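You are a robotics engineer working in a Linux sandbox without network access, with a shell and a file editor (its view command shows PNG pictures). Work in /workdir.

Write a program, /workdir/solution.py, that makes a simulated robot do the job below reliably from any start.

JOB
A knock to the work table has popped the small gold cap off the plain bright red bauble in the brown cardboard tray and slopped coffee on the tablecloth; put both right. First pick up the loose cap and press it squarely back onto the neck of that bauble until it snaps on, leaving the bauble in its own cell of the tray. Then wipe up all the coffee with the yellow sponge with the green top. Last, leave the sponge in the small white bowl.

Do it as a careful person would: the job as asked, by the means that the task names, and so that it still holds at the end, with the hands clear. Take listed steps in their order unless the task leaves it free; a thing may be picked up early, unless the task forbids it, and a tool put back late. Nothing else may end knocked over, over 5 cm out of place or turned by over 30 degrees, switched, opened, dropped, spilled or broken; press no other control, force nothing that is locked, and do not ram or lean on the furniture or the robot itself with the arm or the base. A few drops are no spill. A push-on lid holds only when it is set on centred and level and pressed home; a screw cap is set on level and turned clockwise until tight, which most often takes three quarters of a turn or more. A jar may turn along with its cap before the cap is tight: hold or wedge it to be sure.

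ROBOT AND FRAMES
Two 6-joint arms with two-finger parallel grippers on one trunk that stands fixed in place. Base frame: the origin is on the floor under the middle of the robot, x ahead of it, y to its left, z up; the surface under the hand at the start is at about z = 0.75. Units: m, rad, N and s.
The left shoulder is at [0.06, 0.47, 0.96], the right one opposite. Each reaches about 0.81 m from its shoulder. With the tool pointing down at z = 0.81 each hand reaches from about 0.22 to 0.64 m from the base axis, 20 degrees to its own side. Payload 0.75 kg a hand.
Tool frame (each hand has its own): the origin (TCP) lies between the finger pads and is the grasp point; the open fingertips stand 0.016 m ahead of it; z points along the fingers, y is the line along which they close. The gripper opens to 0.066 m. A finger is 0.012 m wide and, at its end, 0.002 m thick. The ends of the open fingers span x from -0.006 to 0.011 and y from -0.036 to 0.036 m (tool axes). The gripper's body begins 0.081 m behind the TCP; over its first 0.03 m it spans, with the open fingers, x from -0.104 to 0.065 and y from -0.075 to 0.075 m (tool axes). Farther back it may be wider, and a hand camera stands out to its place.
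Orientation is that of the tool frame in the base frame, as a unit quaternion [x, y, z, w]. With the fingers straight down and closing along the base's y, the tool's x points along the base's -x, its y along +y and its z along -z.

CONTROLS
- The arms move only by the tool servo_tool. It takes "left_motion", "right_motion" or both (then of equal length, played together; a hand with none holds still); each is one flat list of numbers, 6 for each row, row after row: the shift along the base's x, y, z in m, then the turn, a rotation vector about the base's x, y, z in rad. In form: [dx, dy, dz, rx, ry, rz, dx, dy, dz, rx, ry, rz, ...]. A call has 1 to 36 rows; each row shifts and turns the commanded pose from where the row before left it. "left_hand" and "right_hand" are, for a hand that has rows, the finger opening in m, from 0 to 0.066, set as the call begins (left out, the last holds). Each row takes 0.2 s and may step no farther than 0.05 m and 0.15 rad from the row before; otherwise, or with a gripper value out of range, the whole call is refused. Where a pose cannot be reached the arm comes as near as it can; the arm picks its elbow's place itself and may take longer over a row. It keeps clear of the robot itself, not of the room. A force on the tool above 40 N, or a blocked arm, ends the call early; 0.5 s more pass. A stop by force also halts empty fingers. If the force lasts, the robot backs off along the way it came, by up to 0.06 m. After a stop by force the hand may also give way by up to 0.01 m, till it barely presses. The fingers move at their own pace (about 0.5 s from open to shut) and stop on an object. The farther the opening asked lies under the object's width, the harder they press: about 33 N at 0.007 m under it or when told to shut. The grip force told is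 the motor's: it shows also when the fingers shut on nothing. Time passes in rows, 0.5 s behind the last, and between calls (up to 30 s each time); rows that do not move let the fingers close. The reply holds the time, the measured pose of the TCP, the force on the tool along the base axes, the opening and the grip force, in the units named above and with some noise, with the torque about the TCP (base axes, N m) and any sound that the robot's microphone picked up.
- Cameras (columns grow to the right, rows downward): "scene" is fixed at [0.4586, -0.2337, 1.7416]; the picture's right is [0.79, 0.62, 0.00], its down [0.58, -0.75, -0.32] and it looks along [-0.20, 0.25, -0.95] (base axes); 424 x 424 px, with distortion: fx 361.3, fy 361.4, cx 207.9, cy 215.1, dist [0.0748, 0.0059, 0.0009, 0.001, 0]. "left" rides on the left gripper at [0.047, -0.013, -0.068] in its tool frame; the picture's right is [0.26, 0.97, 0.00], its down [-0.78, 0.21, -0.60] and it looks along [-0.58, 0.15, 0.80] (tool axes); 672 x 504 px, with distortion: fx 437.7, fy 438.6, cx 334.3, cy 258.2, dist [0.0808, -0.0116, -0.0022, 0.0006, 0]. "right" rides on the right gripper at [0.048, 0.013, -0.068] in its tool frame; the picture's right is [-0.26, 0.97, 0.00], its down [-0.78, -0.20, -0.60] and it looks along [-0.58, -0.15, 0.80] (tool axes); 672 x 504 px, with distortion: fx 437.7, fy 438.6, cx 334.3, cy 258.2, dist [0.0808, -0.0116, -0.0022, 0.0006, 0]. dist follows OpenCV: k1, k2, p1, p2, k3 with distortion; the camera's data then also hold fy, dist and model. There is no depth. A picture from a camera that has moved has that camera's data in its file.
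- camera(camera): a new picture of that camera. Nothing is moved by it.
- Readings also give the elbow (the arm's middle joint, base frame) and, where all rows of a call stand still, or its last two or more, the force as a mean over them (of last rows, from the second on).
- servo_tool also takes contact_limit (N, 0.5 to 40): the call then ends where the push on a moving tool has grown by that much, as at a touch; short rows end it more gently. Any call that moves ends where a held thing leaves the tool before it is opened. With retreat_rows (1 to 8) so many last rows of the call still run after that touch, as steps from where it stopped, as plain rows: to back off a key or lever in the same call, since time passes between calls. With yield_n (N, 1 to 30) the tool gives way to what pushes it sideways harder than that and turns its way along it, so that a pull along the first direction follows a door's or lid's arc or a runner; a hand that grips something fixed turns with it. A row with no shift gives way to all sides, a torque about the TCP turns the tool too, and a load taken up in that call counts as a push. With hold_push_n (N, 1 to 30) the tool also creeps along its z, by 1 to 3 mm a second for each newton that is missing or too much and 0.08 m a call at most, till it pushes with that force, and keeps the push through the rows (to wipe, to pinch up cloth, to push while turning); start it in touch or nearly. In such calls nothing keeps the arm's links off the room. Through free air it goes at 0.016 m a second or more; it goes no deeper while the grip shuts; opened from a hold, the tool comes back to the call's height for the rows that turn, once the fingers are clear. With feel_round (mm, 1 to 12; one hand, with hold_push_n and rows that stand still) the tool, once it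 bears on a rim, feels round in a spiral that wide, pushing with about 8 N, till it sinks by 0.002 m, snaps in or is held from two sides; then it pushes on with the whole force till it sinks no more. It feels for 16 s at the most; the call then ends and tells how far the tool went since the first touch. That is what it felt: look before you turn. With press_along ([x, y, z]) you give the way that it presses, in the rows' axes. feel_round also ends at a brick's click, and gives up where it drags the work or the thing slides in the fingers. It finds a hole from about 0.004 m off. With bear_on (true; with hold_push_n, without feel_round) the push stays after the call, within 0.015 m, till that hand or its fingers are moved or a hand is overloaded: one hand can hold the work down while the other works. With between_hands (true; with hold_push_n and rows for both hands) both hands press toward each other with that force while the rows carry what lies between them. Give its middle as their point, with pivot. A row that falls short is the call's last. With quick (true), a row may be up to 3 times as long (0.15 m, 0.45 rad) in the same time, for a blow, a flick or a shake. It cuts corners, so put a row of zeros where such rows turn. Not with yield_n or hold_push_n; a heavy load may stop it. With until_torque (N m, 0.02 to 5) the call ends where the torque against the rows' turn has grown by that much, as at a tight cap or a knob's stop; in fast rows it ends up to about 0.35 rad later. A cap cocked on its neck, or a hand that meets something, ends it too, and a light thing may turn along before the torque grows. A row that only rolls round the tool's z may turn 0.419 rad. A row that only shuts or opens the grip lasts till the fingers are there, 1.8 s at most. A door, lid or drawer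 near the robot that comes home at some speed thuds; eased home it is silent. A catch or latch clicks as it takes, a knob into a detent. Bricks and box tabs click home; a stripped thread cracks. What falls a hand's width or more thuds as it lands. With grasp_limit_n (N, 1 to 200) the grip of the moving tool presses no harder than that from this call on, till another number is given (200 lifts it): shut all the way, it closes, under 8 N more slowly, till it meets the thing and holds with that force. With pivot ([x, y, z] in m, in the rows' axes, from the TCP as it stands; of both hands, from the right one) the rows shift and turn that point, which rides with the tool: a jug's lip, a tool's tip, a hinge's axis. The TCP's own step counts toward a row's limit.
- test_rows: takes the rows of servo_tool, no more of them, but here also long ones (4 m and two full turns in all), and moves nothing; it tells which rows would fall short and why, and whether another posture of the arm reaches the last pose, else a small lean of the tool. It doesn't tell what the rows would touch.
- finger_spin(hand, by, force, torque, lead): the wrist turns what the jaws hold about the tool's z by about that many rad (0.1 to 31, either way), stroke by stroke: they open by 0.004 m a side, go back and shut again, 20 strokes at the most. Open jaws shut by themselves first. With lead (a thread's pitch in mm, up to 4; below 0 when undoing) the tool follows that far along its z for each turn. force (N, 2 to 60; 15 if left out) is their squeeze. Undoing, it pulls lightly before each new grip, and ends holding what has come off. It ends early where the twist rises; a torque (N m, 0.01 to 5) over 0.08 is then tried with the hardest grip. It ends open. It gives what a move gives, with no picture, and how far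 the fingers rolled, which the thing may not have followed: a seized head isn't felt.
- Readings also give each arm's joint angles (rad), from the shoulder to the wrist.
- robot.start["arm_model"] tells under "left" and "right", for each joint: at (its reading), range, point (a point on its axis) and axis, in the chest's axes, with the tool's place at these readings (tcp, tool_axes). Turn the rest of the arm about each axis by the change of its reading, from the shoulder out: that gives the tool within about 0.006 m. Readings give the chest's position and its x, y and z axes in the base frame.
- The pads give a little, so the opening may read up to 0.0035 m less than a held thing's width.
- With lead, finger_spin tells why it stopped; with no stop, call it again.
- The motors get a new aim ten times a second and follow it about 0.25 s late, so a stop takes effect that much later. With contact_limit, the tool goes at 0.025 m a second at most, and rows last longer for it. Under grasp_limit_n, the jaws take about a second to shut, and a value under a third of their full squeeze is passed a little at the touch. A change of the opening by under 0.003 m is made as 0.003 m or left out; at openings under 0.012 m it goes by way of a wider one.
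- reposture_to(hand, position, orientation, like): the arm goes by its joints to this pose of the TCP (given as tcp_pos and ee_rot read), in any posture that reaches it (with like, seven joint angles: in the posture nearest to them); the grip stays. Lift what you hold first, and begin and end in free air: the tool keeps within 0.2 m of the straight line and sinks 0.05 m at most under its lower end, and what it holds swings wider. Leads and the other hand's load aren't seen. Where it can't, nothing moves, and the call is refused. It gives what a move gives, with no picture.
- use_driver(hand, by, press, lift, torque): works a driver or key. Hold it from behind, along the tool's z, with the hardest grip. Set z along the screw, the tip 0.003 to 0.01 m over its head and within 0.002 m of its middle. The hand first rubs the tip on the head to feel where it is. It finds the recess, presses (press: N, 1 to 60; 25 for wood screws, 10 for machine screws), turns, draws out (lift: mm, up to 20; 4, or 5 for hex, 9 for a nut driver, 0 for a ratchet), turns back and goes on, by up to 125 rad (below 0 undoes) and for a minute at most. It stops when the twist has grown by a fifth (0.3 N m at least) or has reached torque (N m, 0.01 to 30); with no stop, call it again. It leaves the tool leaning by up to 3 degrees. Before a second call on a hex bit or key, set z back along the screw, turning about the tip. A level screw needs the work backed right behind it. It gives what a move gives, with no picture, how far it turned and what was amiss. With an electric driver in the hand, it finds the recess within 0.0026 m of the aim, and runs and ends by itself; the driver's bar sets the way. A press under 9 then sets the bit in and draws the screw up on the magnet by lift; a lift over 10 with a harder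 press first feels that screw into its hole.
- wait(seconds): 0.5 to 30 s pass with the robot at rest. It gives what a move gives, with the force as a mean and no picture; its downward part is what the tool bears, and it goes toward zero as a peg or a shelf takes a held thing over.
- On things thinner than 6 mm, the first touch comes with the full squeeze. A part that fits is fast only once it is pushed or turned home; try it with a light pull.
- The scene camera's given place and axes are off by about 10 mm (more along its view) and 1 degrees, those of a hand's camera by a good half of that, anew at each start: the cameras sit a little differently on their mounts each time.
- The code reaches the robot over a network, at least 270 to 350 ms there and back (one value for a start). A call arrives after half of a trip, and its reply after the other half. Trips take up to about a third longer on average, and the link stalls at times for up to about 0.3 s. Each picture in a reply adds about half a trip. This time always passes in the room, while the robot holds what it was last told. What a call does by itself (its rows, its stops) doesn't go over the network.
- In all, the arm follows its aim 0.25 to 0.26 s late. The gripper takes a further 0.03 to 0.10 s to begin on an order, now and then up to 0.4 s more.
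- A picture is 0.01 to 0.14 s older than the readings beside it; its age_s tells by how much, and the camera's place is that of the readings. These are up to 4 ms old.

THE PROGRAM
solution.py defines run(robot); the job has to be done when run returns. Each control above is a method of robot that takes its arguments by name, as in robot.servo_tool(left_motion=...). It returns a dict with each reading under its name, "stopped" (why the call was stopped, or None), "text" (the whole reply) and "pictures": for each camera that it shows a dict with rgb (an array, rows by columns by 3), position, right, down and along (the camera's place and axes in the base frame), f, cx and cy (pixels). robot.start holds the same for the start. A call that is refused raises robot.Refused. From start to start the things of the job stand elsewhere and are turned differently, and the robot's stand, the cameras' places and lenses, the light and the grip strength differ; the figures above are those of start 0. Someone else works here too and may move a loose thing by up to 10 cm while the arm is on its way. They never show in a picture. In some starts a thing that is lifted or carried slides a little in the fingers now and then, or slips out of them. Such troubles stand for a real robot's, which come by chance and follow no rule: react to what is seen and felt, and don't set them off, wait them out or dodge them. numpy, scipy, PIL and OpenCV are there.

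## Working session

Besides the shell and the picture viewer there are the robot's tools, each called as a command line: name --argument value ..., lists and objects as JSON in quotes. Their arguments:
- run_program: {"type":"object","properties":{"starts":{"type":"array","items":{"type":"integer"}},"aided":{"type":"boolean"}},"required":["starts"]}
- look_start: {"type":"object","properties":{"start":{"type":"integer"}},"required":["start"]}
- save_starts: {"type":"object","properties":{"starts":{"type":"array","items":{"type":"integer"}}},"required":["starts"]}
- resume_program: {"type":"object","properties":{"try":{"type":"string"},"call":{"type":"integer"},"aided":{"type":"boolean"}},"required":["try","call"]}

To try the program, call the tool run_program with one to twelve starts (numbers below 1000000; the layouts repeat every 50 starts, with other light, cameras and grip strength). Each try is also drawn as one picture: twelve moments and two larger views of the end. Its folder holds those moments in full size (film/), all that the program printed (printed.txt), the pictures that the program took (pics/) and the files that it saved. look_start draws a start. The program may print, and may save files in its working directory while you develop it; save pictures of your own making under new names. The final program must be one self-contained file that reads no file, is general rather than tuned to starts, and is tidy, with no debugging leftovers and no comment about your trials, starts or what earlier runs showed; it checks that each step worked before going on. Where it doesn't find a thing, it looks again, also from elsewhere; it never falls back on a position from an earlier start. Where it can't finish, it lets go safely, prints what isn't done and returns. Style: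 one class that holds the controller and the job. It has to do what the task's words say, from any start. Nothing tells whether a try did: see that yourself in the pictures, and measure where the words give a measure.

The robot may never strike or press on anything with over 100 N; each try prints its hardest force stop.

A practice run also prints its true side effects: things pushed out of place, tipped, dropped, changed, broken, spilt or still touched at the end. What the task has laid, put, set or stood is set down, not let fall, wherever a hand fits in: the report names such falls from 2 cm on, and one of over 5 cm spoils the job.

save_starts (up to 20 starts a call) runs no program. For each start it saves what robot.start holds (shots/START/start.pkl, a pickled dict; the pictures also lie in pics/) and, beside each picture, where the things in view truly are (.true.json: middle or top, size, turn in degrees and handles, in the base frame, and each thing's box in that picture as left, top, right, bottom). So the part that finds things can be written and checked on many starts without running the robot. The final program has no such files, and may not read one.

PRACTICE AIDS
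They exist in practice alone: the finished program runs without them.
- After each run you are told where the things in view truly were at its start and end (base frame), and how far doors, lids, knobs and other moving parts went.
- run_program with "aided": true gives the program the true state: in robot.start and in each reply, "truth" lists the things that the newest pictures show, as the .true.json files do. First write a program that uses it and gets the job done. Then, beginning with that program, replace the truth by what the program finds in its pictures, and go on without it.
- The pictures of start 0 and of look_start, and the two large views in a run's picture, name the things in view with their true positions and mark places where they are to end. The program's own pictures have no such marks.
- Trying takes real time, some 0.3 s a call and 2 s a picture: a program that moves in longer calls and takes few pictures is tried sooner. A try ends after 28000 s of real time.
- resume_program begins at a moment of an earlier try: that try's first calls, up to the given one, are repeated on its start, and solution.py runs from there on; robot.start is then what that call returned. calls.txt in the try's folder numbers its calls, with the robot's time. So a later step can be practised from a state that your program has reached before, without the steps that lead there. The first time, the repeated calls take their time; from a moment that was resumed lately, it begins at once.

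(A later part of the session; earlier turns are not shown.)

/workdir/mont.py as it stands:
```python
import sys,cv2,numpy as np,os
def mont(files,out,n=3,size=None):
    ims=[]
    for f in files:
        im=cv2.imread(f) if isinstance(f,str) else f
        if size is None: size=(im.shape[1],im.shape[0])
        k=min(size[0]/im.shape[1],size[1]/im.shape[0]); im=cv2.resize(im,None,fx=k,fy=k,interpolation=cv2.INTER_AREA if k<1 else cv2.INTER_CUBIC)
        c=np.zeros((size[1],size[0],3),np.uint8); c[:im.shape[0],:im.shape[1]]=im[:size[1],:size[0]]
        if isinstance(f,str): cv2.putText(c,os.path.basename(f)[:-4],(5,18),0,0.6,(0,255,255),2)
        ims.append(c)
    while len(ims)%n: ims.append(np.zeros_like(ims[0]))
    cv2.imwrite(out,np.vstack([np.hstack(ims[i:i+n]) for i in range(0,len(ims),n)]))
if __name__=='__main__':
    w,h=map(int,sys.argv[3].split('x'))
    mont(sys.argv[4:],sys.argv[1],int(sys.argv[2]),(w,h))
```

```bash
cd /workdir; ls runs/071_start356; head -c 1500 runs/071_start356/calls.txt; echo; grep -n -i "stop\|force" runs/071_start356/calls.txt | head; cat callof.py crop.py
```

```text
calls.txt
film
film.png
pics
printed.txt
solution.py
1 4.7 s servo_tool
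2 10.0 s servo_tool
3 10.3 s camera
4 12.3 s servo_tool
5 12.7 s camera
6 19.0 s servo_tool
7 19.4 s camera
8 22.8 s servo_tool
9 23.2 s camera
10 25.7 s servo_tool
11 27.7 s servo_tool
12 29.8 s servo_tool
13 31.5 s servo_tool
14 34.0 s servo_tool
15 36.0 s servo_tool
16 36.4 s camera
17 38.6 s servo_tool
18 40.7 s servo_tool
19 42.9 s servo_tool
20 44.9 s servo_tool
21 47.4 s servo_tool
22 52.1 s servo_tool
23 52.4 s camera
24 55.1 s servo_tool
25 55.5 s camera
26 58.6 s servo_tool
27 58.9 s camera
28 61.4 s servo_tool
29 61.8 s camera
30 64.4 s servo_tool
31 64.7 s camera
32 66.7 s servo_tool
33 68.4 s servo_tool
34 70.9 s servo_tool
35 73.2 s servo_tool
36 73.5 s camera
37 78.6 s servo_tool
38 80.8 s servo_tool
39 82.4 s servo_tool
40 83.6 s servo_tool
41 86.5 s servo_tool
42 90.5 s servo_tool
43 90.9 s camera
44 93.5 s servo_tool
45 95.5 s servo_tool
46 97.6 s servo_tool
47 99.7 s servo_tool
48 101.7 s servo_tool
49 104.6 s servo_tool
50 108.3 s servo_tool
51 109.9 s servo_tool
52 112.2 s servo_tool
53 112.6 s camera
54 114.6 s servo_tool
55 118.1 s servo_tool
56 118.6 s camera
57 122.2 s servo_tool
58 122.5 s camera
59 124.8 s servo_tool
60 126.8 s servo_tool
61 128.5 s servo_tool
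62 131.0 s servo_tool
63 133.1 s servo_tool
64 133.4 s camera
65 135.7 s servo_tool
66 138.2 s servo_tool
67 142.8 s servo_tool
68 143.2 s camera
69 146.1 s servo_tool
70 146.5 s camera
71 148.6 s servo_tool
72 150.6 s servo_tool
73 156.1 s servo_tool
74 156.4 s camera
75 15
import sys,glob,os
d=sys.argv[1]; calls=[l.split() for l in open(d+'/calls.txt') if 'camera' in l]
pics=sorted(os.path.basename(p)[:-4] for p in glob.glob(d+'/pics/*.png') if not os.path.basename(p).startswith('000'))
print(' '.join(f'{p}={c[0]}' for p,c in zip(pics,calls) if int(sys.argv[2])<=int(p[:3])<=int(sys.argv[3])))
import sys,cv2,os,numpy as np
from mont import mont
# crop.py dir cols WxH x0,y0,x1,y1 names...
d=sys.argv[1]; w,h=map(int,sys.argv[3].split('x')); x0,y0,x1,y1=map(int,sys.argv[4].split(','))
ims=[]
for n in sys.argv[5:]:
    im=cv2.imread(f'{d}/pics/{n}.png')[y0:y1,x0:x1]; k=min(w/im.shape[1],h/im.shape[0]); im=cv2.resize(im,None,fx=k,fy=k,interpolation=cv2.INTER_CUBIC)
    cv2.putText(im,n,(4,16),0,.55,(0,255,255),2); ims.append(im)
mont(ims,'tmp/a.png',int(sys.argv[2]),(w,h))
```

View /workdir/runs/071_start356/film.png

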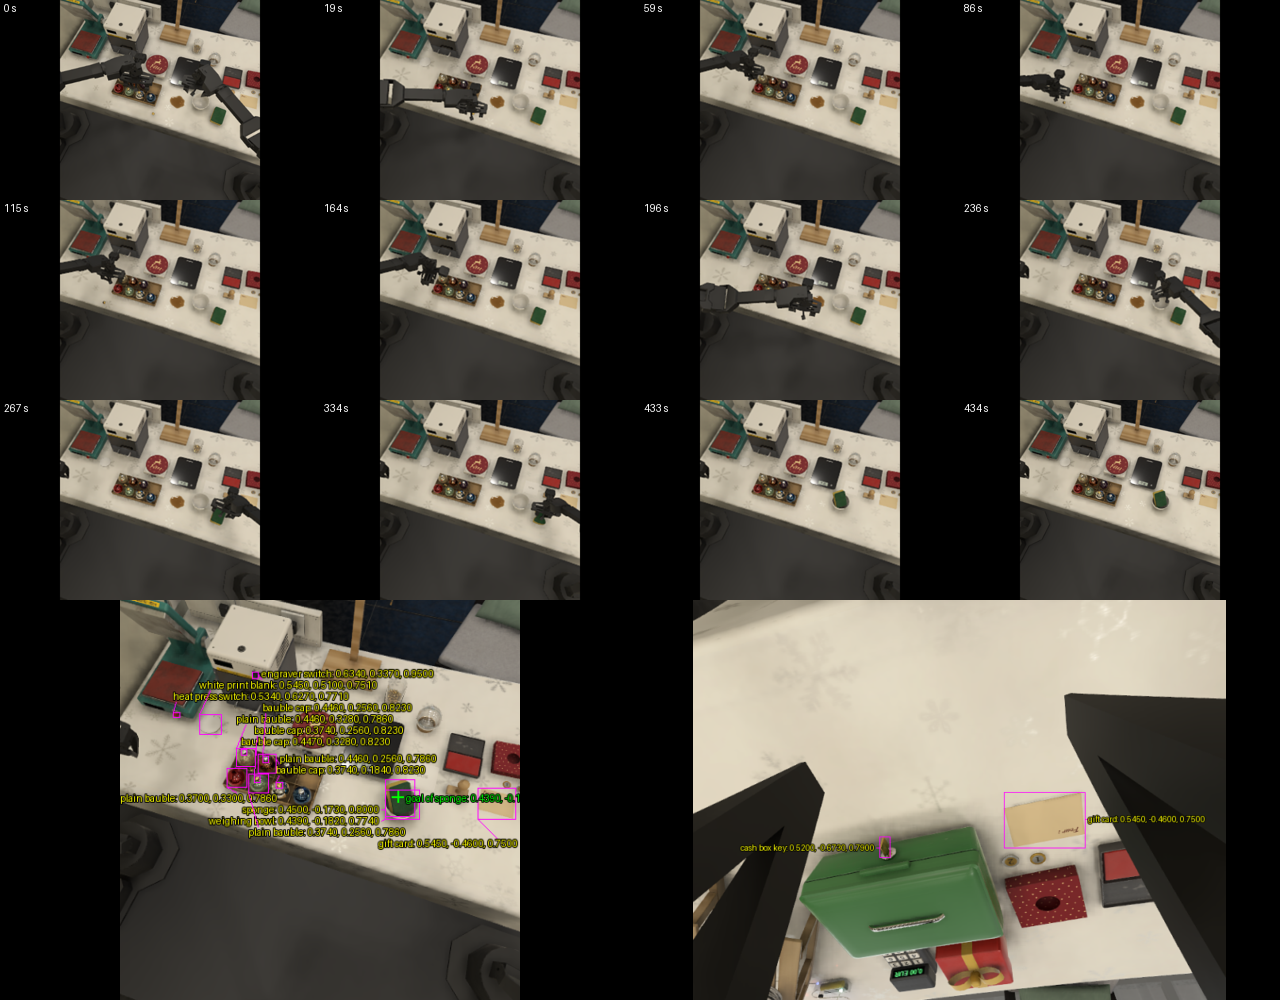

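```bash
cd /workdir && python callof.py runs/071_start356 0 120; ls runs/071_start356/pics | grep png | head -40 | tr '\n' ' '; python crop.py runs/071_start356 4 400x300 0,0,672,504 $(ls runs/071_start356/pics | grep left.png | sed 's/.png//' | sed -n 2,21p)
```

```text
004_scene=3 006_scene=5 009_left=7 011_left=9 020_left=16 030_left=23 032_left=25 035_left=27 037_left=29 040_left=31 046_left=36 055_left=43 068_left=53 072_left=56 075_left=58 082_left=64 087_left=68 090_left=70 095_left=74 097_left=76 099_left=78 102_left=80 105_scene=83 106_scene=84 108_left=86 110_left=88 113_left=90 115_left=92 117_left=94 120_left=96
000_left.png 000_right.png 000_scene.png 004_scene.png 006_scene.png 009_left.png 011_left.png 020_left.png 030_left.png 032_left.png 035_left.png 037_left.png 040_left.png 046_left.png 055_left.png 068_left.png 072_left.png 075_left.png 082_left.png 087_left.png 090_left.png 095_left.png 097_left.png 099_left.png 102_left.png 105_scene.png 106_scene.png 108_left.png 110_left.png 113_left.png 115_left.png 117_left.png 120_left.png 122_left.png 126_scene.png 128_right.png 131_scene.png 133_scene.png 135_right.png 139_right.png 
```

View /workdir/tmp/a.png

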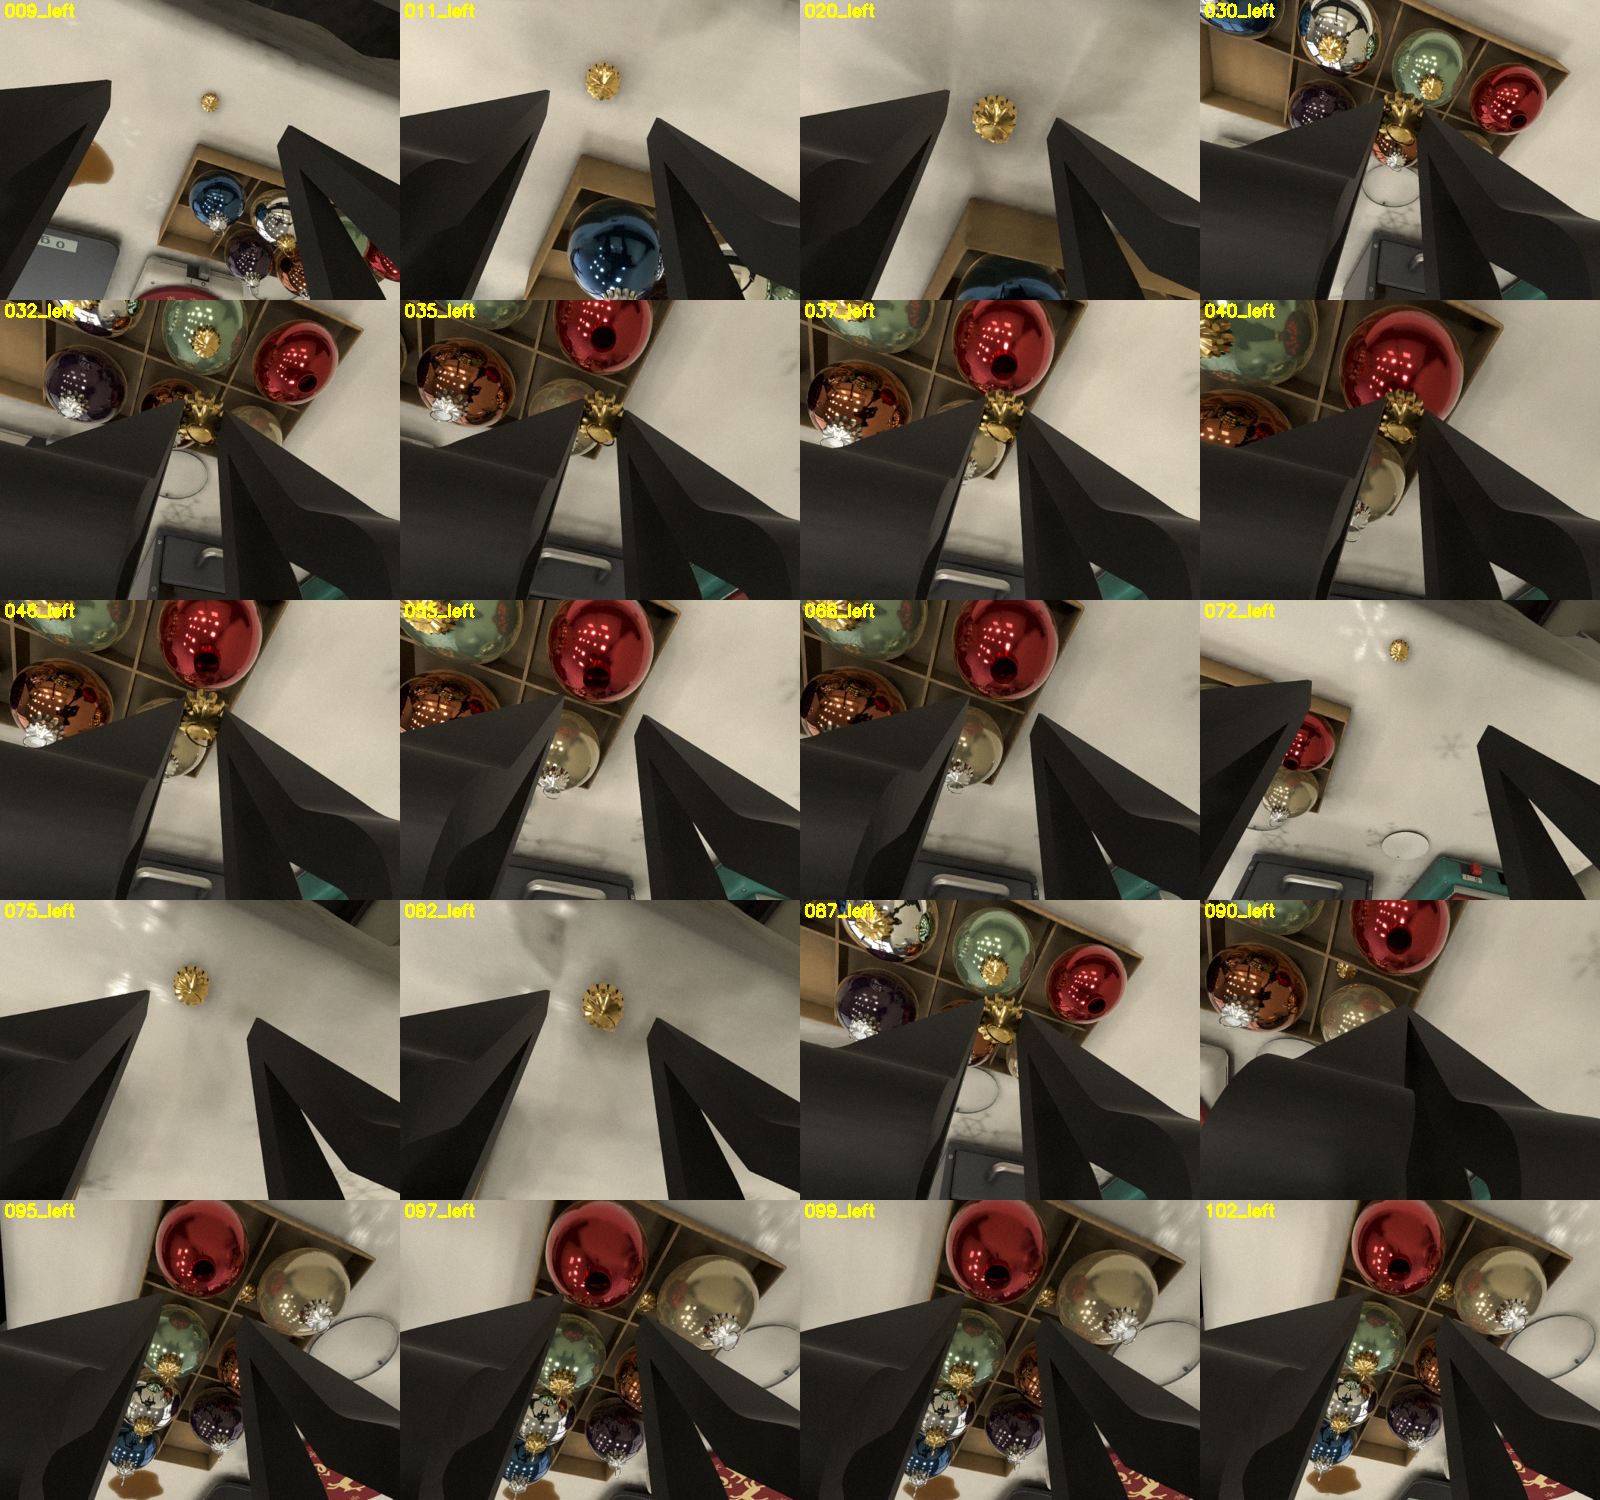

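```bash
cd /workdir && cat devbase.py; cat devall.py; cat seq.py; python - <<'E'
for d in ('071_start356','071_start363'):
    L=[l.split() for l in open(f'runs/{d}/calls.txt')]
    t=0; out=[]
    for l in L[:110]:
        out.append(f"{l[0]}:{float(l[1])-t:.1f}{'c' if 'camera' in l[3] else ''}"); t=float(l[1])
    print(d,' '.join(out))
E
```

```text
import pickle
np.set_printoptions(linewidth=200,suppress=True,precision=1)
class Dev(Job):
    def __init__(s,robot):
        s.views=[]; s.file=open('log.txt','w')
        for h in ('left','right'):
            if h not in robot.start.setdefault('pictures',{}): robot.start['pictures'][h]=robot.camera(camera=h)['pictures'][h]
        super().__init__(robot)
    def say(s,*a): print('t%.0f'%s.now['time_s'],*a,file=s.file,flush=True)
    def sound(s):
        return ' '.join(l for l in s.now['text'].split('\n') if not l.startswith(('left_','right_','chest','time_s','stops so far')) and 'joints allow' not in l)
    def send(s,hand,aims,**k):
        r=super().send(hand,aims,**k)
        s.say('   .',hand[0],s.pose(hand)[0]*1e3,'F',np.array(s.now[hand+'_force']),'w %.1f g %.0f'%(s.opening(hand)*1e3,s.now[hand+'_grip_force']),'q',np.round(np.array(s.now[hand+'_joint angles'])[JOINTS]*57.3).astype(int),s.sound(),s.now['stopped'] or '')
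        if s.sound(): s.say('!!',s.sound()[:150])
        return r
    def look(s,c):
        r=s.robot.camera(camera=c); s.last_truth=r.get('truth'); v=s.placed(r['pictures'][c],c); v.truth=s.last_truth; s.views.append((c,s.now['time_s'],v))
        T=s.last_truth or []
        near=[(t['name'][:8],t['centre'],t.get('tilt'),t.get('yaw')) for t in T if t['name']=='sponge' or 'cap' in t['name'] and t['centre'][2]<.8 or 'baub' in t['name'] and np.linalg.norm(np.array(t['centre'])-s.ball)<.055]
        s.say('  look',len(s.views)-1,c,near[:3] if c!='scene' else ''); return v
    def dump(s):
        for c,t,v in s.views: v.__dict__.pop('hidden',None)
        pickle.dump(s.views,open('views.pkl','wb'))
def brief(x):
    if isinstance(x,np.ndarray): return str(x*1e3) if x.size<4 else '.'
    if isinstance(x,(float,np.floating)): return '%.4g'%x
    if isinstance(x,(list,tuple)): return '('+' '.join(map(brief,x[:4]))+')'
    if isinstance(x,SimpleNamespace): return 'view' if hasattr(x,'rgb') else '{'+' '.join(k+'='+brief(v) for k,v in vars(x).items() if k in('centre','score','share','axis','way','doubt','length','width','up'))+'}'
    return getattr(x,'__name__',str(x))
def traced(name,before=False):
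    f=getattr(Job,name)
    def g(s,*a,**k):
        if before: s.say('>',name,brief(a))
        r=f(s,*a,**k)
        if not before or r is not None: s.say(name,brief(r))
        return r
    g.__name__=name; setattr(Dev,name,g)
for n in 'spot_cap spot_bauble spot_sponge spot_coffee spot_bowl find_vertical find_neck find_held sits_as_before cap_on_neck cap_on_cloth dents straddle spot_stains find_rim scene_shift has_sponge find_sponge rim_beneath clings cap_pose'.split():
    if hasattr(Job,n): traced(n)
for n in 'take_cap right_cap right_bare_neck set_upright set_down set_cap_on press_from_above press locate take_sponge wipe put_sponge carry_to_bowl tuck_in nudge bowl_is_filled leave_sponge'.split():
    if hasattr(Job,n): traced(n,True)
def _touch(s,held,mouth,deep):
    r=Job.touch_neck(s,held,mouth,deep); off=s.point('left',held)[0]-mouth
    s.say('TOUCH',r>deep,'off',off*1e3,'aim',(mouth-s.ball)*1e3,'held',held*1e3,'F',np.array(s.now['left_force'])); return r
Dev.touch_neck=_touch
def _put(s,hand,*a):
    send=s.send
    def spy(h,aims,**k):
        r=send(h,aims,**k); T=[]
        for c in (h,'scene'):
            s.look(c); T+=s.last_truth or []
        D={t['name'][-6:]:(np.array(t['centre'])*1e3).round().astype(int).tolist() for t in T if 'bowl' in t['name'] or t['name']=='sponge'}
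        s.say('PUT tip',s.pose(h)[0]*1e3,D); return r
    s.say('> put_sponge',s.bowl.centre*1e3)
    if 'truth' in s.robot.start: s.send=spy
    Job.put_sponge(s,hand,*a); s.__dict__.pop('send',None)
Dev.put_sponge=_put
import traceback
def run(robot):
    J=Dev(robot)
    try: drive(J,robot)
    except Exception as e: J.say('CRASH',traceback.format_exc()); print('CRASH',repr(e))
    finally: J.dump()
import glob,re,sys
for d in sorted(glob.glob('runs/'+sys.argv[1]+'*')):
    o=[]
    for l in open(d+'/log.txt'):
        m=re.search(r'TOUCH (\w+) off \[([^\]]*)\]',l)
        if m: o.append(('*' if m.group(1)=='True' else '')+'%.1f'%float(m.group(2).split()[2]))
        elif m:=re.search(r' dents \[([^\]]*)\]',l):
            v=[float(x) for x in m.group(1).split()]; o.append('d' if max(v)<.7 else 'D%.1f'%max(v))
        elif m:=re.search(r'> (set_down|set_upright|press_from_above|wipe|nudge|put_sponge|take_cap|carry_to_bowl|right_cap)',l): o.append(m.group(1))
        elif 'heard' in l and '!!' in l: o.append('('+l.split('heard:')[1].split()[0]+')')
    print(d[5:].replace('_start',':'),' '.join(o))
071_start356 1:4.7 2:5.3 3:0.3c 4:2.0 5:0.4c 6:6.3 7:0.4c 8:3.4 9:0.4c 10:2.5 11:2.0 12:2.1 13:1.7 14:2.5 15:2.0 16:0.4c 17:2.2 18:2.1 19:2.2 20:2.0 21:2.5 22:4.7 23:0.3c 24:2.7 25:0.4c 26:3.1 27:0.3c 28:2.5 29:0.4c 30:2.6 31:0.3c 32:2.0 33:1.7 34:2.5 35:2.3 36:0.3c 37:5.1 38:2.2 39:1.6 40:1.2 41:2.9 42:4.0 43:0.4c 44:2.6 45:2.0 46:2.1 47:2.1 48:2.0 49:2.9 50:3.7 51:1.6 52:2.3 53:0.4c 54:2.0 55:3.5 56:0.5c 57:3.6 58:0.3c 59:2.3 60:2.0 61:1.7 62:2.5 63:2.1 64:0.3c 65:2.3 66:2.5 67:4.6 68:0.4c 69:2.9 70:0.4c 71:2.1 72:2.0 73:5.5 74:0.3c 75:2.5 76:0.3c 77:2.4 78:0.4c 79:2.3 80:0.4c 81:2.0 82:5.9 83:0.3c 84:1.1c 85:3.3 86:0.4c 87:3.5 88:0.3c 89:3.3 90:0.4c 91:3.5 92:0.4c 93:3.4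 94:0.3c 95:3.5 96:0.4c 97:3.3 98:0.3c 99:2.0 100:6.1 101:0.4c 102:6.0 103:0.4c 104:6.1 105:0.3c 106:2.4 107:0.3c 108:5.6 109:0.4c 110:4.0
071_start363 1:5.1 2:4.7 3:0.4c 4:2.0 5:0.4c 6:7.0 7:0.4c 8:3.0 9:0.3c 10:3.8 11:0.3c 12:2.9 13:2.1 14:2.2 15:1.7 16:2.5 17:2.2 18:0.4c 19:2.3 20:2.1 21:2.4 22:5.2 23:0.3c 24:2.7 25:0.4c 26:3.1 27:0.3c 28:2.6 29:0.4c 30:2.7 31:0.3c 32:2.5 33:1.7 34:2.4 35:5.3 36:2.1 37:1.7 38:1.1 39:2.9 40:4.5 41:0.4c 42:2.0 43:4.1 44:0.4c 45:3.3 46:0.5c 47:2.2 48:2.1 49:2.2 50:2.5 51:2.1 52:0.3c 53:2.3 54:2.1 55:2.5 56:5.1 57:0.4c 58:3.0 59:0.4c 60:2.6 61:0.4c 62:2.6 63:0.4c 64:2.5 65:2.1 66:2.1 67:2.1 68:2.0 69:2.1 70:2.1 71:2.1 72:1.7 73:2.4 74:2.3 75:0.4c 76:2.6 77:0.4c 78:2.4 79:2.0 80:2.1 81:2.1 82:2.1 83:2.1 84:2.2 85:1.6 86:1.3 87:1.3 88:1.3 89:1.7 90:2.3 91:5.5 92:0.4c 93:2.4 94:0.4c 95:2.0 96:6.1 97:0.4c 98:5.6 99:0.3c 100:2.8 101:0.4c 102:5.5 103:0.4c 104:2.6 105:0.4c 106:5.2 107:0.4c 108:4.0 109:2.1 110:2.1
```

```bash
cd /workdir && python callof.py runs/071_start363 0 150; python crop.py runs/071_start363 5 320x240 0,0,672,504 $(ls runs/071_start363/pics | grep left.png | sed 's/.png//' | sed -n 2,26p)
```

```text
004_scene=3 006_scene=5 009_left=7 011_left=9 014_left=11 023_left=18 030_left=23 032_left=25 035_left=27 037_left=29 040_left=31 053_left=41 057_left=44 060_left=46 067_left=52 074_left=57 076_left=59 078_left=61 081_left=63 096_left=75 098_left=77 116_left=92 118_left=94 122_scene=97 124_right=99 126_right=101 129_scene=103 131_scene=105 133_right=107 138_right=111 142_right=115 145_scene=117 146_scene=118 148_scene=120 150_right=122
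```

View /workdir/tmp/a.png

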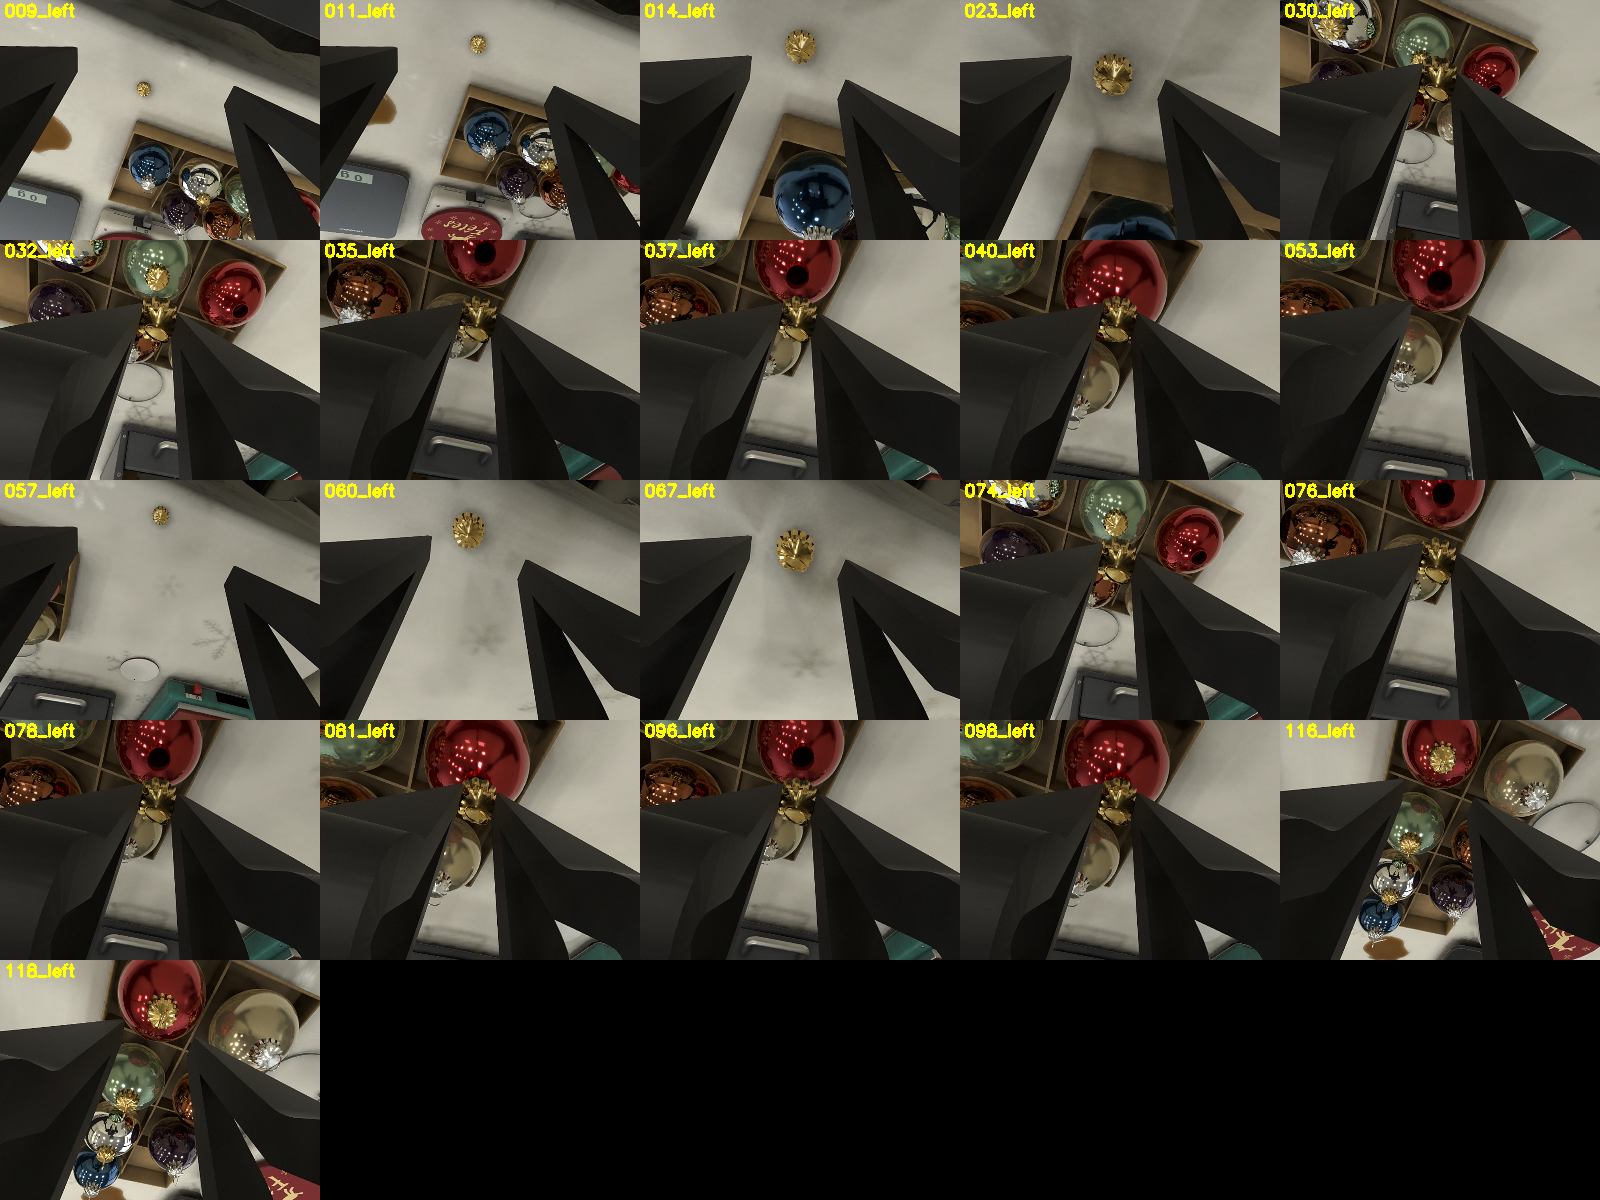

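```bash
cd /workdir && cat > solution.py <<'E'
def run(robot):
    s=robot.start
    print(s.get('stopped'), s['left_tcp_pos'], s['left_force'], s['left_joint angles'], s['left_grip_width'])
    print([l for l in s['text'].split('\n') if 'stop' in l][:4])
E
```

```text
(no output)
```

resume_program --try "071_start363" --call 49

```text
start 363: the program ran to its end; ended at 108 s after 0 calls; force stops 2, the hardest at 53 N; side effects: sponge was laid on the spill, not wiped over it; picture: runs/072_start363/film.png
truly, at the start (base frame, m): plain bauble middle [0.374, 0.228, 0.786], turned -90.0 degrees; sponge middle [0.293, -0.303, 0.766]; weighing bowl middle [0.468, -0.308, 0.774], turned 179.0 degrees; bauble cap middle [0.374, 0.084, 0.823], turned -90.0 degrees; bauble cap middle [0.374, 0.012, 0.823], turned -90.0 degrees; bauble cap middle [0.374, 0.156, 0.823], turned -90.0 degrees; plain bauble middle [0.374, 0.084, 0.786], turned -90.0 degrees; kitchen scale tare button middle [0.539, -0.205, 0.769], slid to -0.0 (shut 0.0, open 0.002); bauble cap middle [0.446, 0.084, 0.823], turned -90.0 degrees; plain bauble middle [0.374, 0.012, 0.786], turned -90.0 degrees; plain bauble middle [0.374, 0.156, 0.786], turned -90.0 degrees; bauble cap middle [0.446, 0.156, 0.823], turned -90.0 degrees; bauble cap middle [0.29, -0.03, 0.759], turned -90.0 degrees; plain bauble middle [0.446, 0.084, 0.786], turned -90.0 degrees; bauble cap middle [0.446, 0.228, 0.823], turned -90.0 degrees; plain bauble middle [0.446, 0.156, 0.786], turned -90.0 degrees
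truly, at the end (base frame, m): plain bauble middle [0.374, 0.228, 0.786], turned -90.0 degrees; sponge middle [0.293, -0.303, 0.766]; weighing bowl middle [0.468, -0.308, 0.774], turned 179.0 degrees; bauble cap middle [0.262, 0.341, 0.759], turned -95.0 degrees; plain bauble middle [0.446, 0.228, 0.786], turned -90.0 degrees; plain bauble middle [0.374, 0.156, 0.786], turned -90.0 degrees; bauble cap middle [0.446, 0.228, 0.823], turned -90.0 degrees; bauble cap middle [0.374, 0.156, 0.823], turned -90.0 degrees; plain bauble middle [0.446, 0.156, 0.786], turned -90.0 degrees; bauble tray middle [0.41, 0.12, 0.764], turned -90.0 degrees; bauble cap middle [0.446, 0.156, 0.823], turned -90.0 degrees; plain bauble middle [0.374, 0.084, 0.786], turned -90.0 degrees; bauble cap middle [0.374, 0.084, 0.823], turned -90.0 degrees; white print blank middle [0.545, 0.41, 0.751], turned -90.0 degrees; plain bauble middle [0.446, 0.084, 0.786], turned -90.0 degrees; bauble cap middle [0.446, 0.084, 0.823], turned -90.0 degrees
truly, parts that move: kitchen scale tare button slides from 0 (shut) to 2 (open) mm: -0 at the start, -0 to -0 on the way, -0 at the end; turntable switch slides from 0 (shut) to 14 (open) mm: 0 at the start, 0 to 0 on the way, 0 at the end; heat press switch slides from 0 (shut) to 14 (open) mm: 0 at the start, 0 to 0 on the way, 0 at the end
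stopped in row 4 (left hand): the force on the tool passed its limit at 40 N (the readings are from after the stop); the commanded pose is now the measured one [0.2615, 0.3496, 0.7683] [-3.9, 1.2, 4.1] [0.607, 0.22, 0.0, 2.494, -0.168, 0.501, 0.754] 0.0397
['stops so far: 2, the hardest at 53 N', 'stopped in row 4 (left hand): the force on the tool passed its limit at 40 N (the readings are from after the stop); the commanded pose is now the measured one']
```

```bash
cd /workdir && cp final_v4.py solution.py
python - <<'E'
import glob,re,numpy as np
# table dips in dev logs: reach and force
rows=[]
for d in sorted(glob.glob('runs/06[4-6]*')+glob.glob('runs/05[3-6]*')+glob.glob('runs/070*')):
    try: L=open(d+'/log.txt').read().split('\n')
    except: continue
    for l in L:
        m=re.match(r't\d+\s+\. l \[([^\]]*)\] F \[([^\]]*)\] w ([\d.]+)',l)
        if m:
            p=np.array(m.group(1).split(),float); F=np.array(m.group(2).split(),float)
            if p[2]<754 and F[2]>9 or 'passed its limit' in l: rows.append((np.hypot(p[0]-60,p[1]-470),p[2],F[2],float(m.group(3)),d[5:],'STOP' if 'passed' in l else ''))
for r in sorted(rows): print('%.0f z%.1f F%.0f w%.0f %s %s'%r)
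E
```

```text
237 z750.9 F31 w39 070_start304 
238 z750.4 F22 w40 070_start303 
238 z750.7 F24 w39 053_start309 
239 z750.2 F28 w39 053_start309 
239 z750.8 F27 w39 070_start304 
240 z751.0 F28 w39 056_start309 
241 z750.6 F27 w39 053_start309 
245 z751.9 F18 w14 053_start309 
246 z751.6 F16 w14 053_start309 
247 z752.0 F17 w15 053_start309 
250 z750.3 F25 w40 070_start303 
261 z750.5 F20 w39 065_start322 
261 z750.6 F24 w39 065_start322 
264 z750.5 F17 w33 065_start322 
264 z749.8 F20 w39 056_start309 
266 z752.6 F16 w14 065_start322 
267 z751.7 F17 w15 065_start322 
269 z751.5 F15 w14 056_start309 
433 z750.5 F15 w40 066_start340 
454 z749.2 F12 w40 053_start306 
455 z749.8 F12 w40 053_start309 
459 z751.9 F13 w40 065_start328 
459 z749.3 F10 w40 066_start333 
459 z749.7 F11 w40 055_start309 
480 z751.3 F11 w40 053_start300 
481 z751.1 F12 w40 070_start300 
481 z750.4 F12 w40 066_start342 
482 z749.8 F11 w40 066_start337 
483 z749.5 F11 w40 065_start325 
484 z748.8 F10 w40 053_start301 
485 z748.9 F10 w40 070_start301 
485 z752.2 F14 w40 065_start329 
496 z752.1 F14 w40 066_start335 
498 z751.4 F13 w40 065_start326 
499 z751.5 F12 w40 065_start322 
499 z751.8 F13 w39 055_start222 
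499 z751.6 F13 w40 065_start324 
499 z750.8 F14 w39 066_start338 
499 z750.6 F12 w40 070_start304 
500 z753.3 F12 w39 065_start330 
500 z749.5 F11 w40 053_start305 
500 z752.0 F12 w40 066_start334 
500 z750.9 F12 w40 053_start303 
501 z750.3 F10 w40 053_start304 
502 z751.2 F10 w40 070_start303 
502 z749.2 F12 w40 055_start248 
502 z751.4 F10 w40 066_start339 
503 z752.8 F13 w40 053_start307 
507 z753.0 F10 w34 064_start320 
527 z752.7 F12 w40 066_start341 
545 z750.8 F14 w39 053_start308 
```

```bash
cd /workdir && python crop.py runs/071_start356 4 400x400 270,120,410,260 030_left 032_left 035_left 037_left 040_left 046_left 087_left 090_left
```

```text
(no output)
```

View /workdir/tmp/a.png

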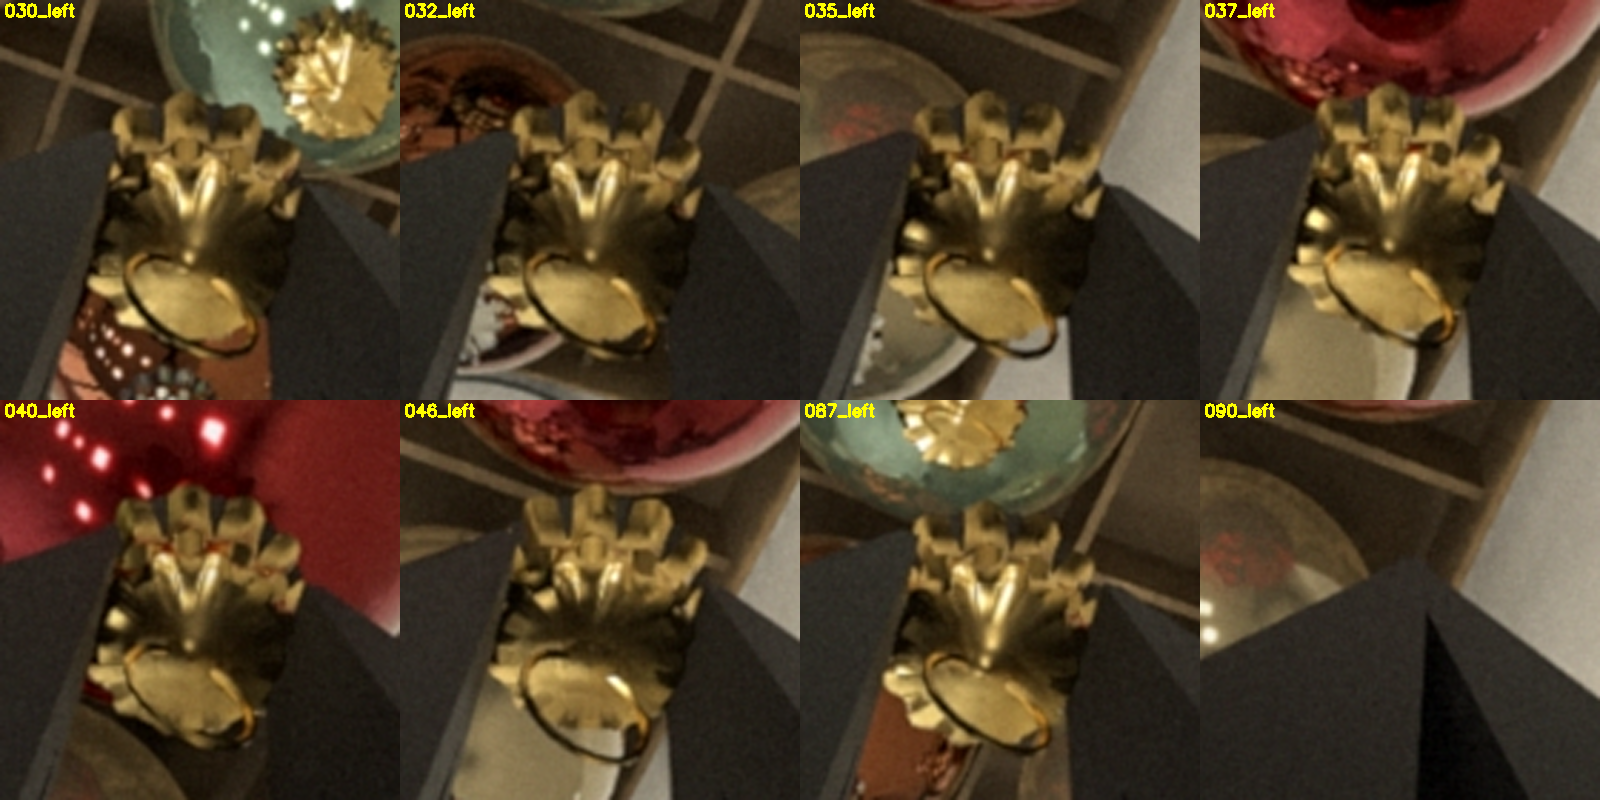

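```bash
cd /workdir
cat > solution.py <<'E'
def run(robot):
    s=robot.start
    print(s.get('stopped'), s['left_tcp_pos'], s['left_force'], s['left_joint angles'], s['left_grip_width'])
    print([l for l in s['text'].split('\n') if 'stop' in l][:1])
E
```

```text
(no output)
```

resume_program --try "071_start363" --call 42

```text
start 363: the program ran to its end; ended at 93 s after 0 calls; force stops 1, the hardest at 53 N; side effects: sponge was laid on the spill, not wiped over it; picture: runs/073_start363/film.png
truly, at the start (base frame, m): plain bauble middle [0.374, 0.228, 0.786], turned -90.0 degrees; sponge middle [0.293, -0.303, 0.766]; weighing bowl middle [0.468, -0.308, 0.774], turned 179.0 degrees; bauble cap middle [0.374, 0.084, 0.823], turned -90.0 degrees; bauble cap middle [0.374, 0.012, 0.823], turned -90.0 degrees; bauble cap middle [0.374, 0.156, 0.823], turned -90.0 degrees; plain bauble middle [0.374, 0.084, 0.786], turned -90.0 degrees; kitchen scale tare button middle [0.539, -0.205, 0.769], slid to -0.0 (shut 0.0, open 0.002); bauble cap middle [0.446, 0.084, 0.823], turned -90.0 degrees; plain bauble middle [0.374, 0.012, 0.786], turned -90.0 degrees; plain bauble middle [0.374, 0.156, 0.786], turned -90.0 degrees; bauble cap middle [0.446, 0.156, 0.823], turned -90.0 degrees; bauble cap middle [0.29, -0.03, 0.759], turned -90.0 degrees; plain bauble middle [0.446, 0.084, 0.786], turned -90.0 degrees; bauble cap middle [0.446, 0.228, 0.823], turned -90.0 degrees; plain bauble middle [0.446, 0.156, 0.786], turned -90.0 degrees
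truly, at the end (base frame, m): plain bauble middle [0.374, 0.228, 0.786], turned -90.0 degrees; sponge middle [0.293, -0.303, 0.766]; weighing bowl middle [0.468, -0.308, 0.774], turned 179.0 degrees; bauble cap middle [0.446, 0.228, 0.823], turned -90.0 degrees; bauble cap middle [0.374, 0.156, 0.823], turned -90.0 degrees; plain bauble middle [0.446, 0.228, 0.786], turned -90.0 degrees; bauble cap middle [0.446, 0.156, 0.823], turned -90.0 degrees; plain bauble middle [0.374, 0.156, 0.786], turned -90.0 degrees; plain bauble middle [0.446, 0.156, 0.786], turned -90.0 degrees; bauble cap middle [0.374, 0.084, 0.823], turned -90.0 degrees; bauble tray middle [0.41, 0.12, 0.764], turned -90.0 degrees; bauble cap middle [0.446, 0.084, 0.823], turned -90.0 degrees; plain bauble middle [0.374, 0.084, 0.786], turned -90.0 degrees; plain bauble middle [0.446, 0.084, 0.786], turned -90.0 degrees; bauble cap middle [0.262, 0.341, 0.759], turned -95.0 degrees; clear acrylic blank middle [0.545, 0.185, 0.751], turned -90.0 degrees
truly, parts that move: kitchen scale tare button slides from 0 (shut) to 2 (open) mm: -0 at the start, -0 to -0 on the way, -0 at the end; turntable switch slides from 0 (shut) to 14 (open) mm: 0 at the start, 0 to 0 on the way, 0 at the end; heat press switch slides from 0 (shut) to 14 (open) mm: 0 at the start, 0 to 0 on the way, 0 at the end
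None [0.3872, 0.2343, 0.8659] [0.2, -2.4, -1.6] [0.668, 0.347, 0.0, 1.777, -0.101, 1.073, 0.723] 0.0659
['stops so far: 1, the hardest at 53 N']
```

```bash
cd /workdir && cp final_v4.py solution.py
```

```text
(no output)
```

```bash
cd /workdir && cat > probe.py <<'E'
def run(robot):
    s=robot.start
    print(s.get('stopped'), s['left_tcp_pos'], s['left_force'], s['left_joint angles'], s['left_grip_width'])
    print([l for l in s['text'].split('\n') if 'stop' in l][:1])
E
cp probe.py solution.py
```

```text
(no output)
```

resume_program --try "071_start363" --call 37

```text
start 363: the program ran to its end; ended at 82 s after 0 calls; force stops 0; side effects: plain bauble/cap is still touched; sponge was laid on the spill, not wiped over it; picture: runs/074_start363/film.png
truly, at the start (base frame, m): plain bauble middle [0.374, 0.228, 0.786], turned -90.0 degrees; sponge middle [0.293, -0.303, 0.766]; weighing bowl middle [0.468, -0.308, 0.774], turned 179.0 degrees; bauble cap middle [0.374, 0.084, 0.823], turned -90.0 degrees; bauble cap middle [0.374, 0.012, 0.823], turned -90.0 degrees; bauble cap middle [0.374, 0.156, 0.823], turned -90.0 degrees; plain bauble middle [0.374, 0.084, 0.786], turned -90.0 degrees; kitchen scale tare button middle [0.539, -0.205, 0.769], slid to -0.0 (shut 0.0, open 0.002); bauble cap middle [0.446, 0.084, 0.823], turned -90.0 degrees; plain bauble middle [0.374, 0.012, 0.786], turned -90.0 degrees; plain bauble middle [0.374, 0.156, 0.786], turned -90.0 degrees; bauble cap middle [0.446, 0.156, 0.823], turned -90.0 degrees; bauble cap middle [0.29, -0.03, 0.759], turned -90.0 degrees; plain bauble middle [0.446, 0.084, 0.786], turned -90.0 degrees; bauble cap middle [0.446, 0.228, 0.823], turned -90.0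 degrees; plain bauble middle [0.446, 0.156, 0.786], turned -90.0 degrees
truly, at the end (base frame, m): plain bauble middle [0.374, 0.228, 0.786], turned -90.0 degrees; sponge middle [0.293, -0.303, 0.766]; weighing bowl middle [0.468, -0.308, 0.774], turned 179.0 degrees; bauble cap middle [0.262, 0.339, 0.759], turned -95.0 degrees; plain bauble middle [0.374, 0.156, 0.786], turned -90.0 degrees; plain bauble middle [0.446, 0.228, 0.786], turned -90.0 degrees; bauble cap middle [0.374, 0.156, 0.823], turned -90.0 degrees; bauble cap middle [0.446, 0.228, 0.823], turned -90.0 degrees; plain bauble middle [0.446, 0.156, 0.786], turned -90.0 degrees; bauble tray middle [0.41, 0.12, 0.764], turned -90.0 degrees; bauble cap middle [0.446, 0.156, 0.823], turned -90.0 degrees; plain bauble middle [0.374, 0.084, 0.786], turned -90.0 degrees; bauble cap middle [0.374, 0.084, 0.823], turned -90.0 degrees; white print blank middle [0.545, 0.41, 0.751], turned -90.0 degrees; plain bauble middle [0.446, 0.084, 0.786], turned -90.0 degrees; bauble cap middle [0.446, 0.084, 0.823], turned -90.0 degrees
truly, parts that move: kitchen scale tare button slides from 0 (shut) to 2 (open) mm: -0 at the start, -0 to -0 on the way, -0 at the end; turntable switch slides from 0 (shut) to 14 (open) mm: 0 at the start, 0 to 0 on the way, 0 at the end; heat press switch slides from 0 (shut) to 14 (open) mm: 0 at the start, 0 to 0 on the way, 0 at the end
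None [0.2662, 0.3434, 0.7684] [-6.5, 3.7, 16.7] [0.618, 0.225, 0.0, 2.48, -0.173, 0.496, 0.777] 0.0148
[]
```

```bash
cd /workdir && cp final_v4.py solution.py
```

```text
(no output)
```

```bash
cd /workdir && cp probe.py solution.py
```

```text
(no output)
```

resume_program --try "071_start363" --call 38

```text
start 363: the program ran to its end; ended at 83 s after 0 calls; force stops 1, the hardest at 53 N; side effects: sponge was laid on the spill, not wiped over it; picture: runs/075_start363/film.png
truly, at the start (base frame, m): plain bauble middle [0.374, 0.228, 0.786], turned -90.0 degrees; sponge middle [0.293, -0.303, 0.766]; weighing bowl middle [0.468, -0.308, 0.774], turned 179.0 degrees; bauble cap middle [0.374, 0.084, 0.823], turned -90.0 degrees; bauble cap middle [0.374, 0.012, 0.823], turned -90.0 degrees; bauble cap middle [0.374, 0.156, 0.823], turned -90.0 degrees; plain bauble middle [0.374, 0.084, 0.786], turned -90.0 degrees; kitchen scale tare button middle [0.539, -0.205, 0.769], slid to -0.0 (shut 0.0, open 0.002); bauble cap middle [0.446, 0.084, 0.823], turned -90.0 degrees; plain bauble middle [0.374, 0.012, 0.786], turned -90.0 degrees; plain bauble middle [0.374, 0.156, 0.786], turned -90.0 degrees; bauble cap middle [0.446, 0.156, 0.823], turned -90.0 degrees; bauble cap middle [0.29, -0.03, 0.759], turned -90.0 degrees; plain bauble middle [0.446, 0.084, 0.786], turned -90.0 degrees; bauble cap middle [0.446, 0.228, 0.823], turned -90.0 degrees; plain bauble middle [0.446, 0.156, 0.786], turned -90.0 degrees
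truly, at the end (base frame, m): plain bauble middle [0.374, 0.228, 0.786], turned -90.0 degrees; sponge middle [0.293, -0.303, 0.766]; weighing bowl middle [0.468, -0.308, 0.774], turned 179.0 degrees; bauble cap middle [0.262, 0.341, 0.759], turned -95.0 degrees; plain bauble middle [0.446, 0.228, 0.786], turned -90.0 degrees; plain bauble middle [0.374, 0.156, 0.786], turned -90.0 degrees; bauble cap middle [0.446, 0.228, 0.823], turned -90.0 degrees; bauble cap middle [0.374, 0.156, 0.823], turned -90.0 degrees; plain bauble middle [0.446, 0.156, 0.786], turned -90.0 degrees; bauble cap middle [0.446, 0.156, 0.823], turned -90.0 degrees; bauble tray middle [0.41, 0.12, 0.764], turned -90.0 degrees; plain bauble middle [0.374, 0.084, 0.786], turned -90.0 degrees; bauble cap middle [0.374, 0.084, 0.823], turned -90.0 degrees; white print blank middle [0.545, 0.41, 0.751], turned -90.0 degrees; plain bauble middle [0.446, 0.084, 0.786], turned -90.0 degrees; bauble cap middle [0.446, 0.084, 0.823], turned -90.0 degrees
truly, parts that move: kitchen scale tare button slides from 0 (shut) to 2 (open) mm: -0 at the start, -0 to -0 on the way, -0 at the end
stopped in row 1 (left hand): the force on the tool passed its limit at 53 N (the readings are from after the stop); the commanded pose is now the measured one [0.2647, 0.3497, 0.7686] [-6.5, 4.5, 0.0] [0.604, 0.222, 0.0, 2.487, -0.176, 0.506, 0.773] 0.0348
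['stops so far: 1, the hardest at 53 N']
```

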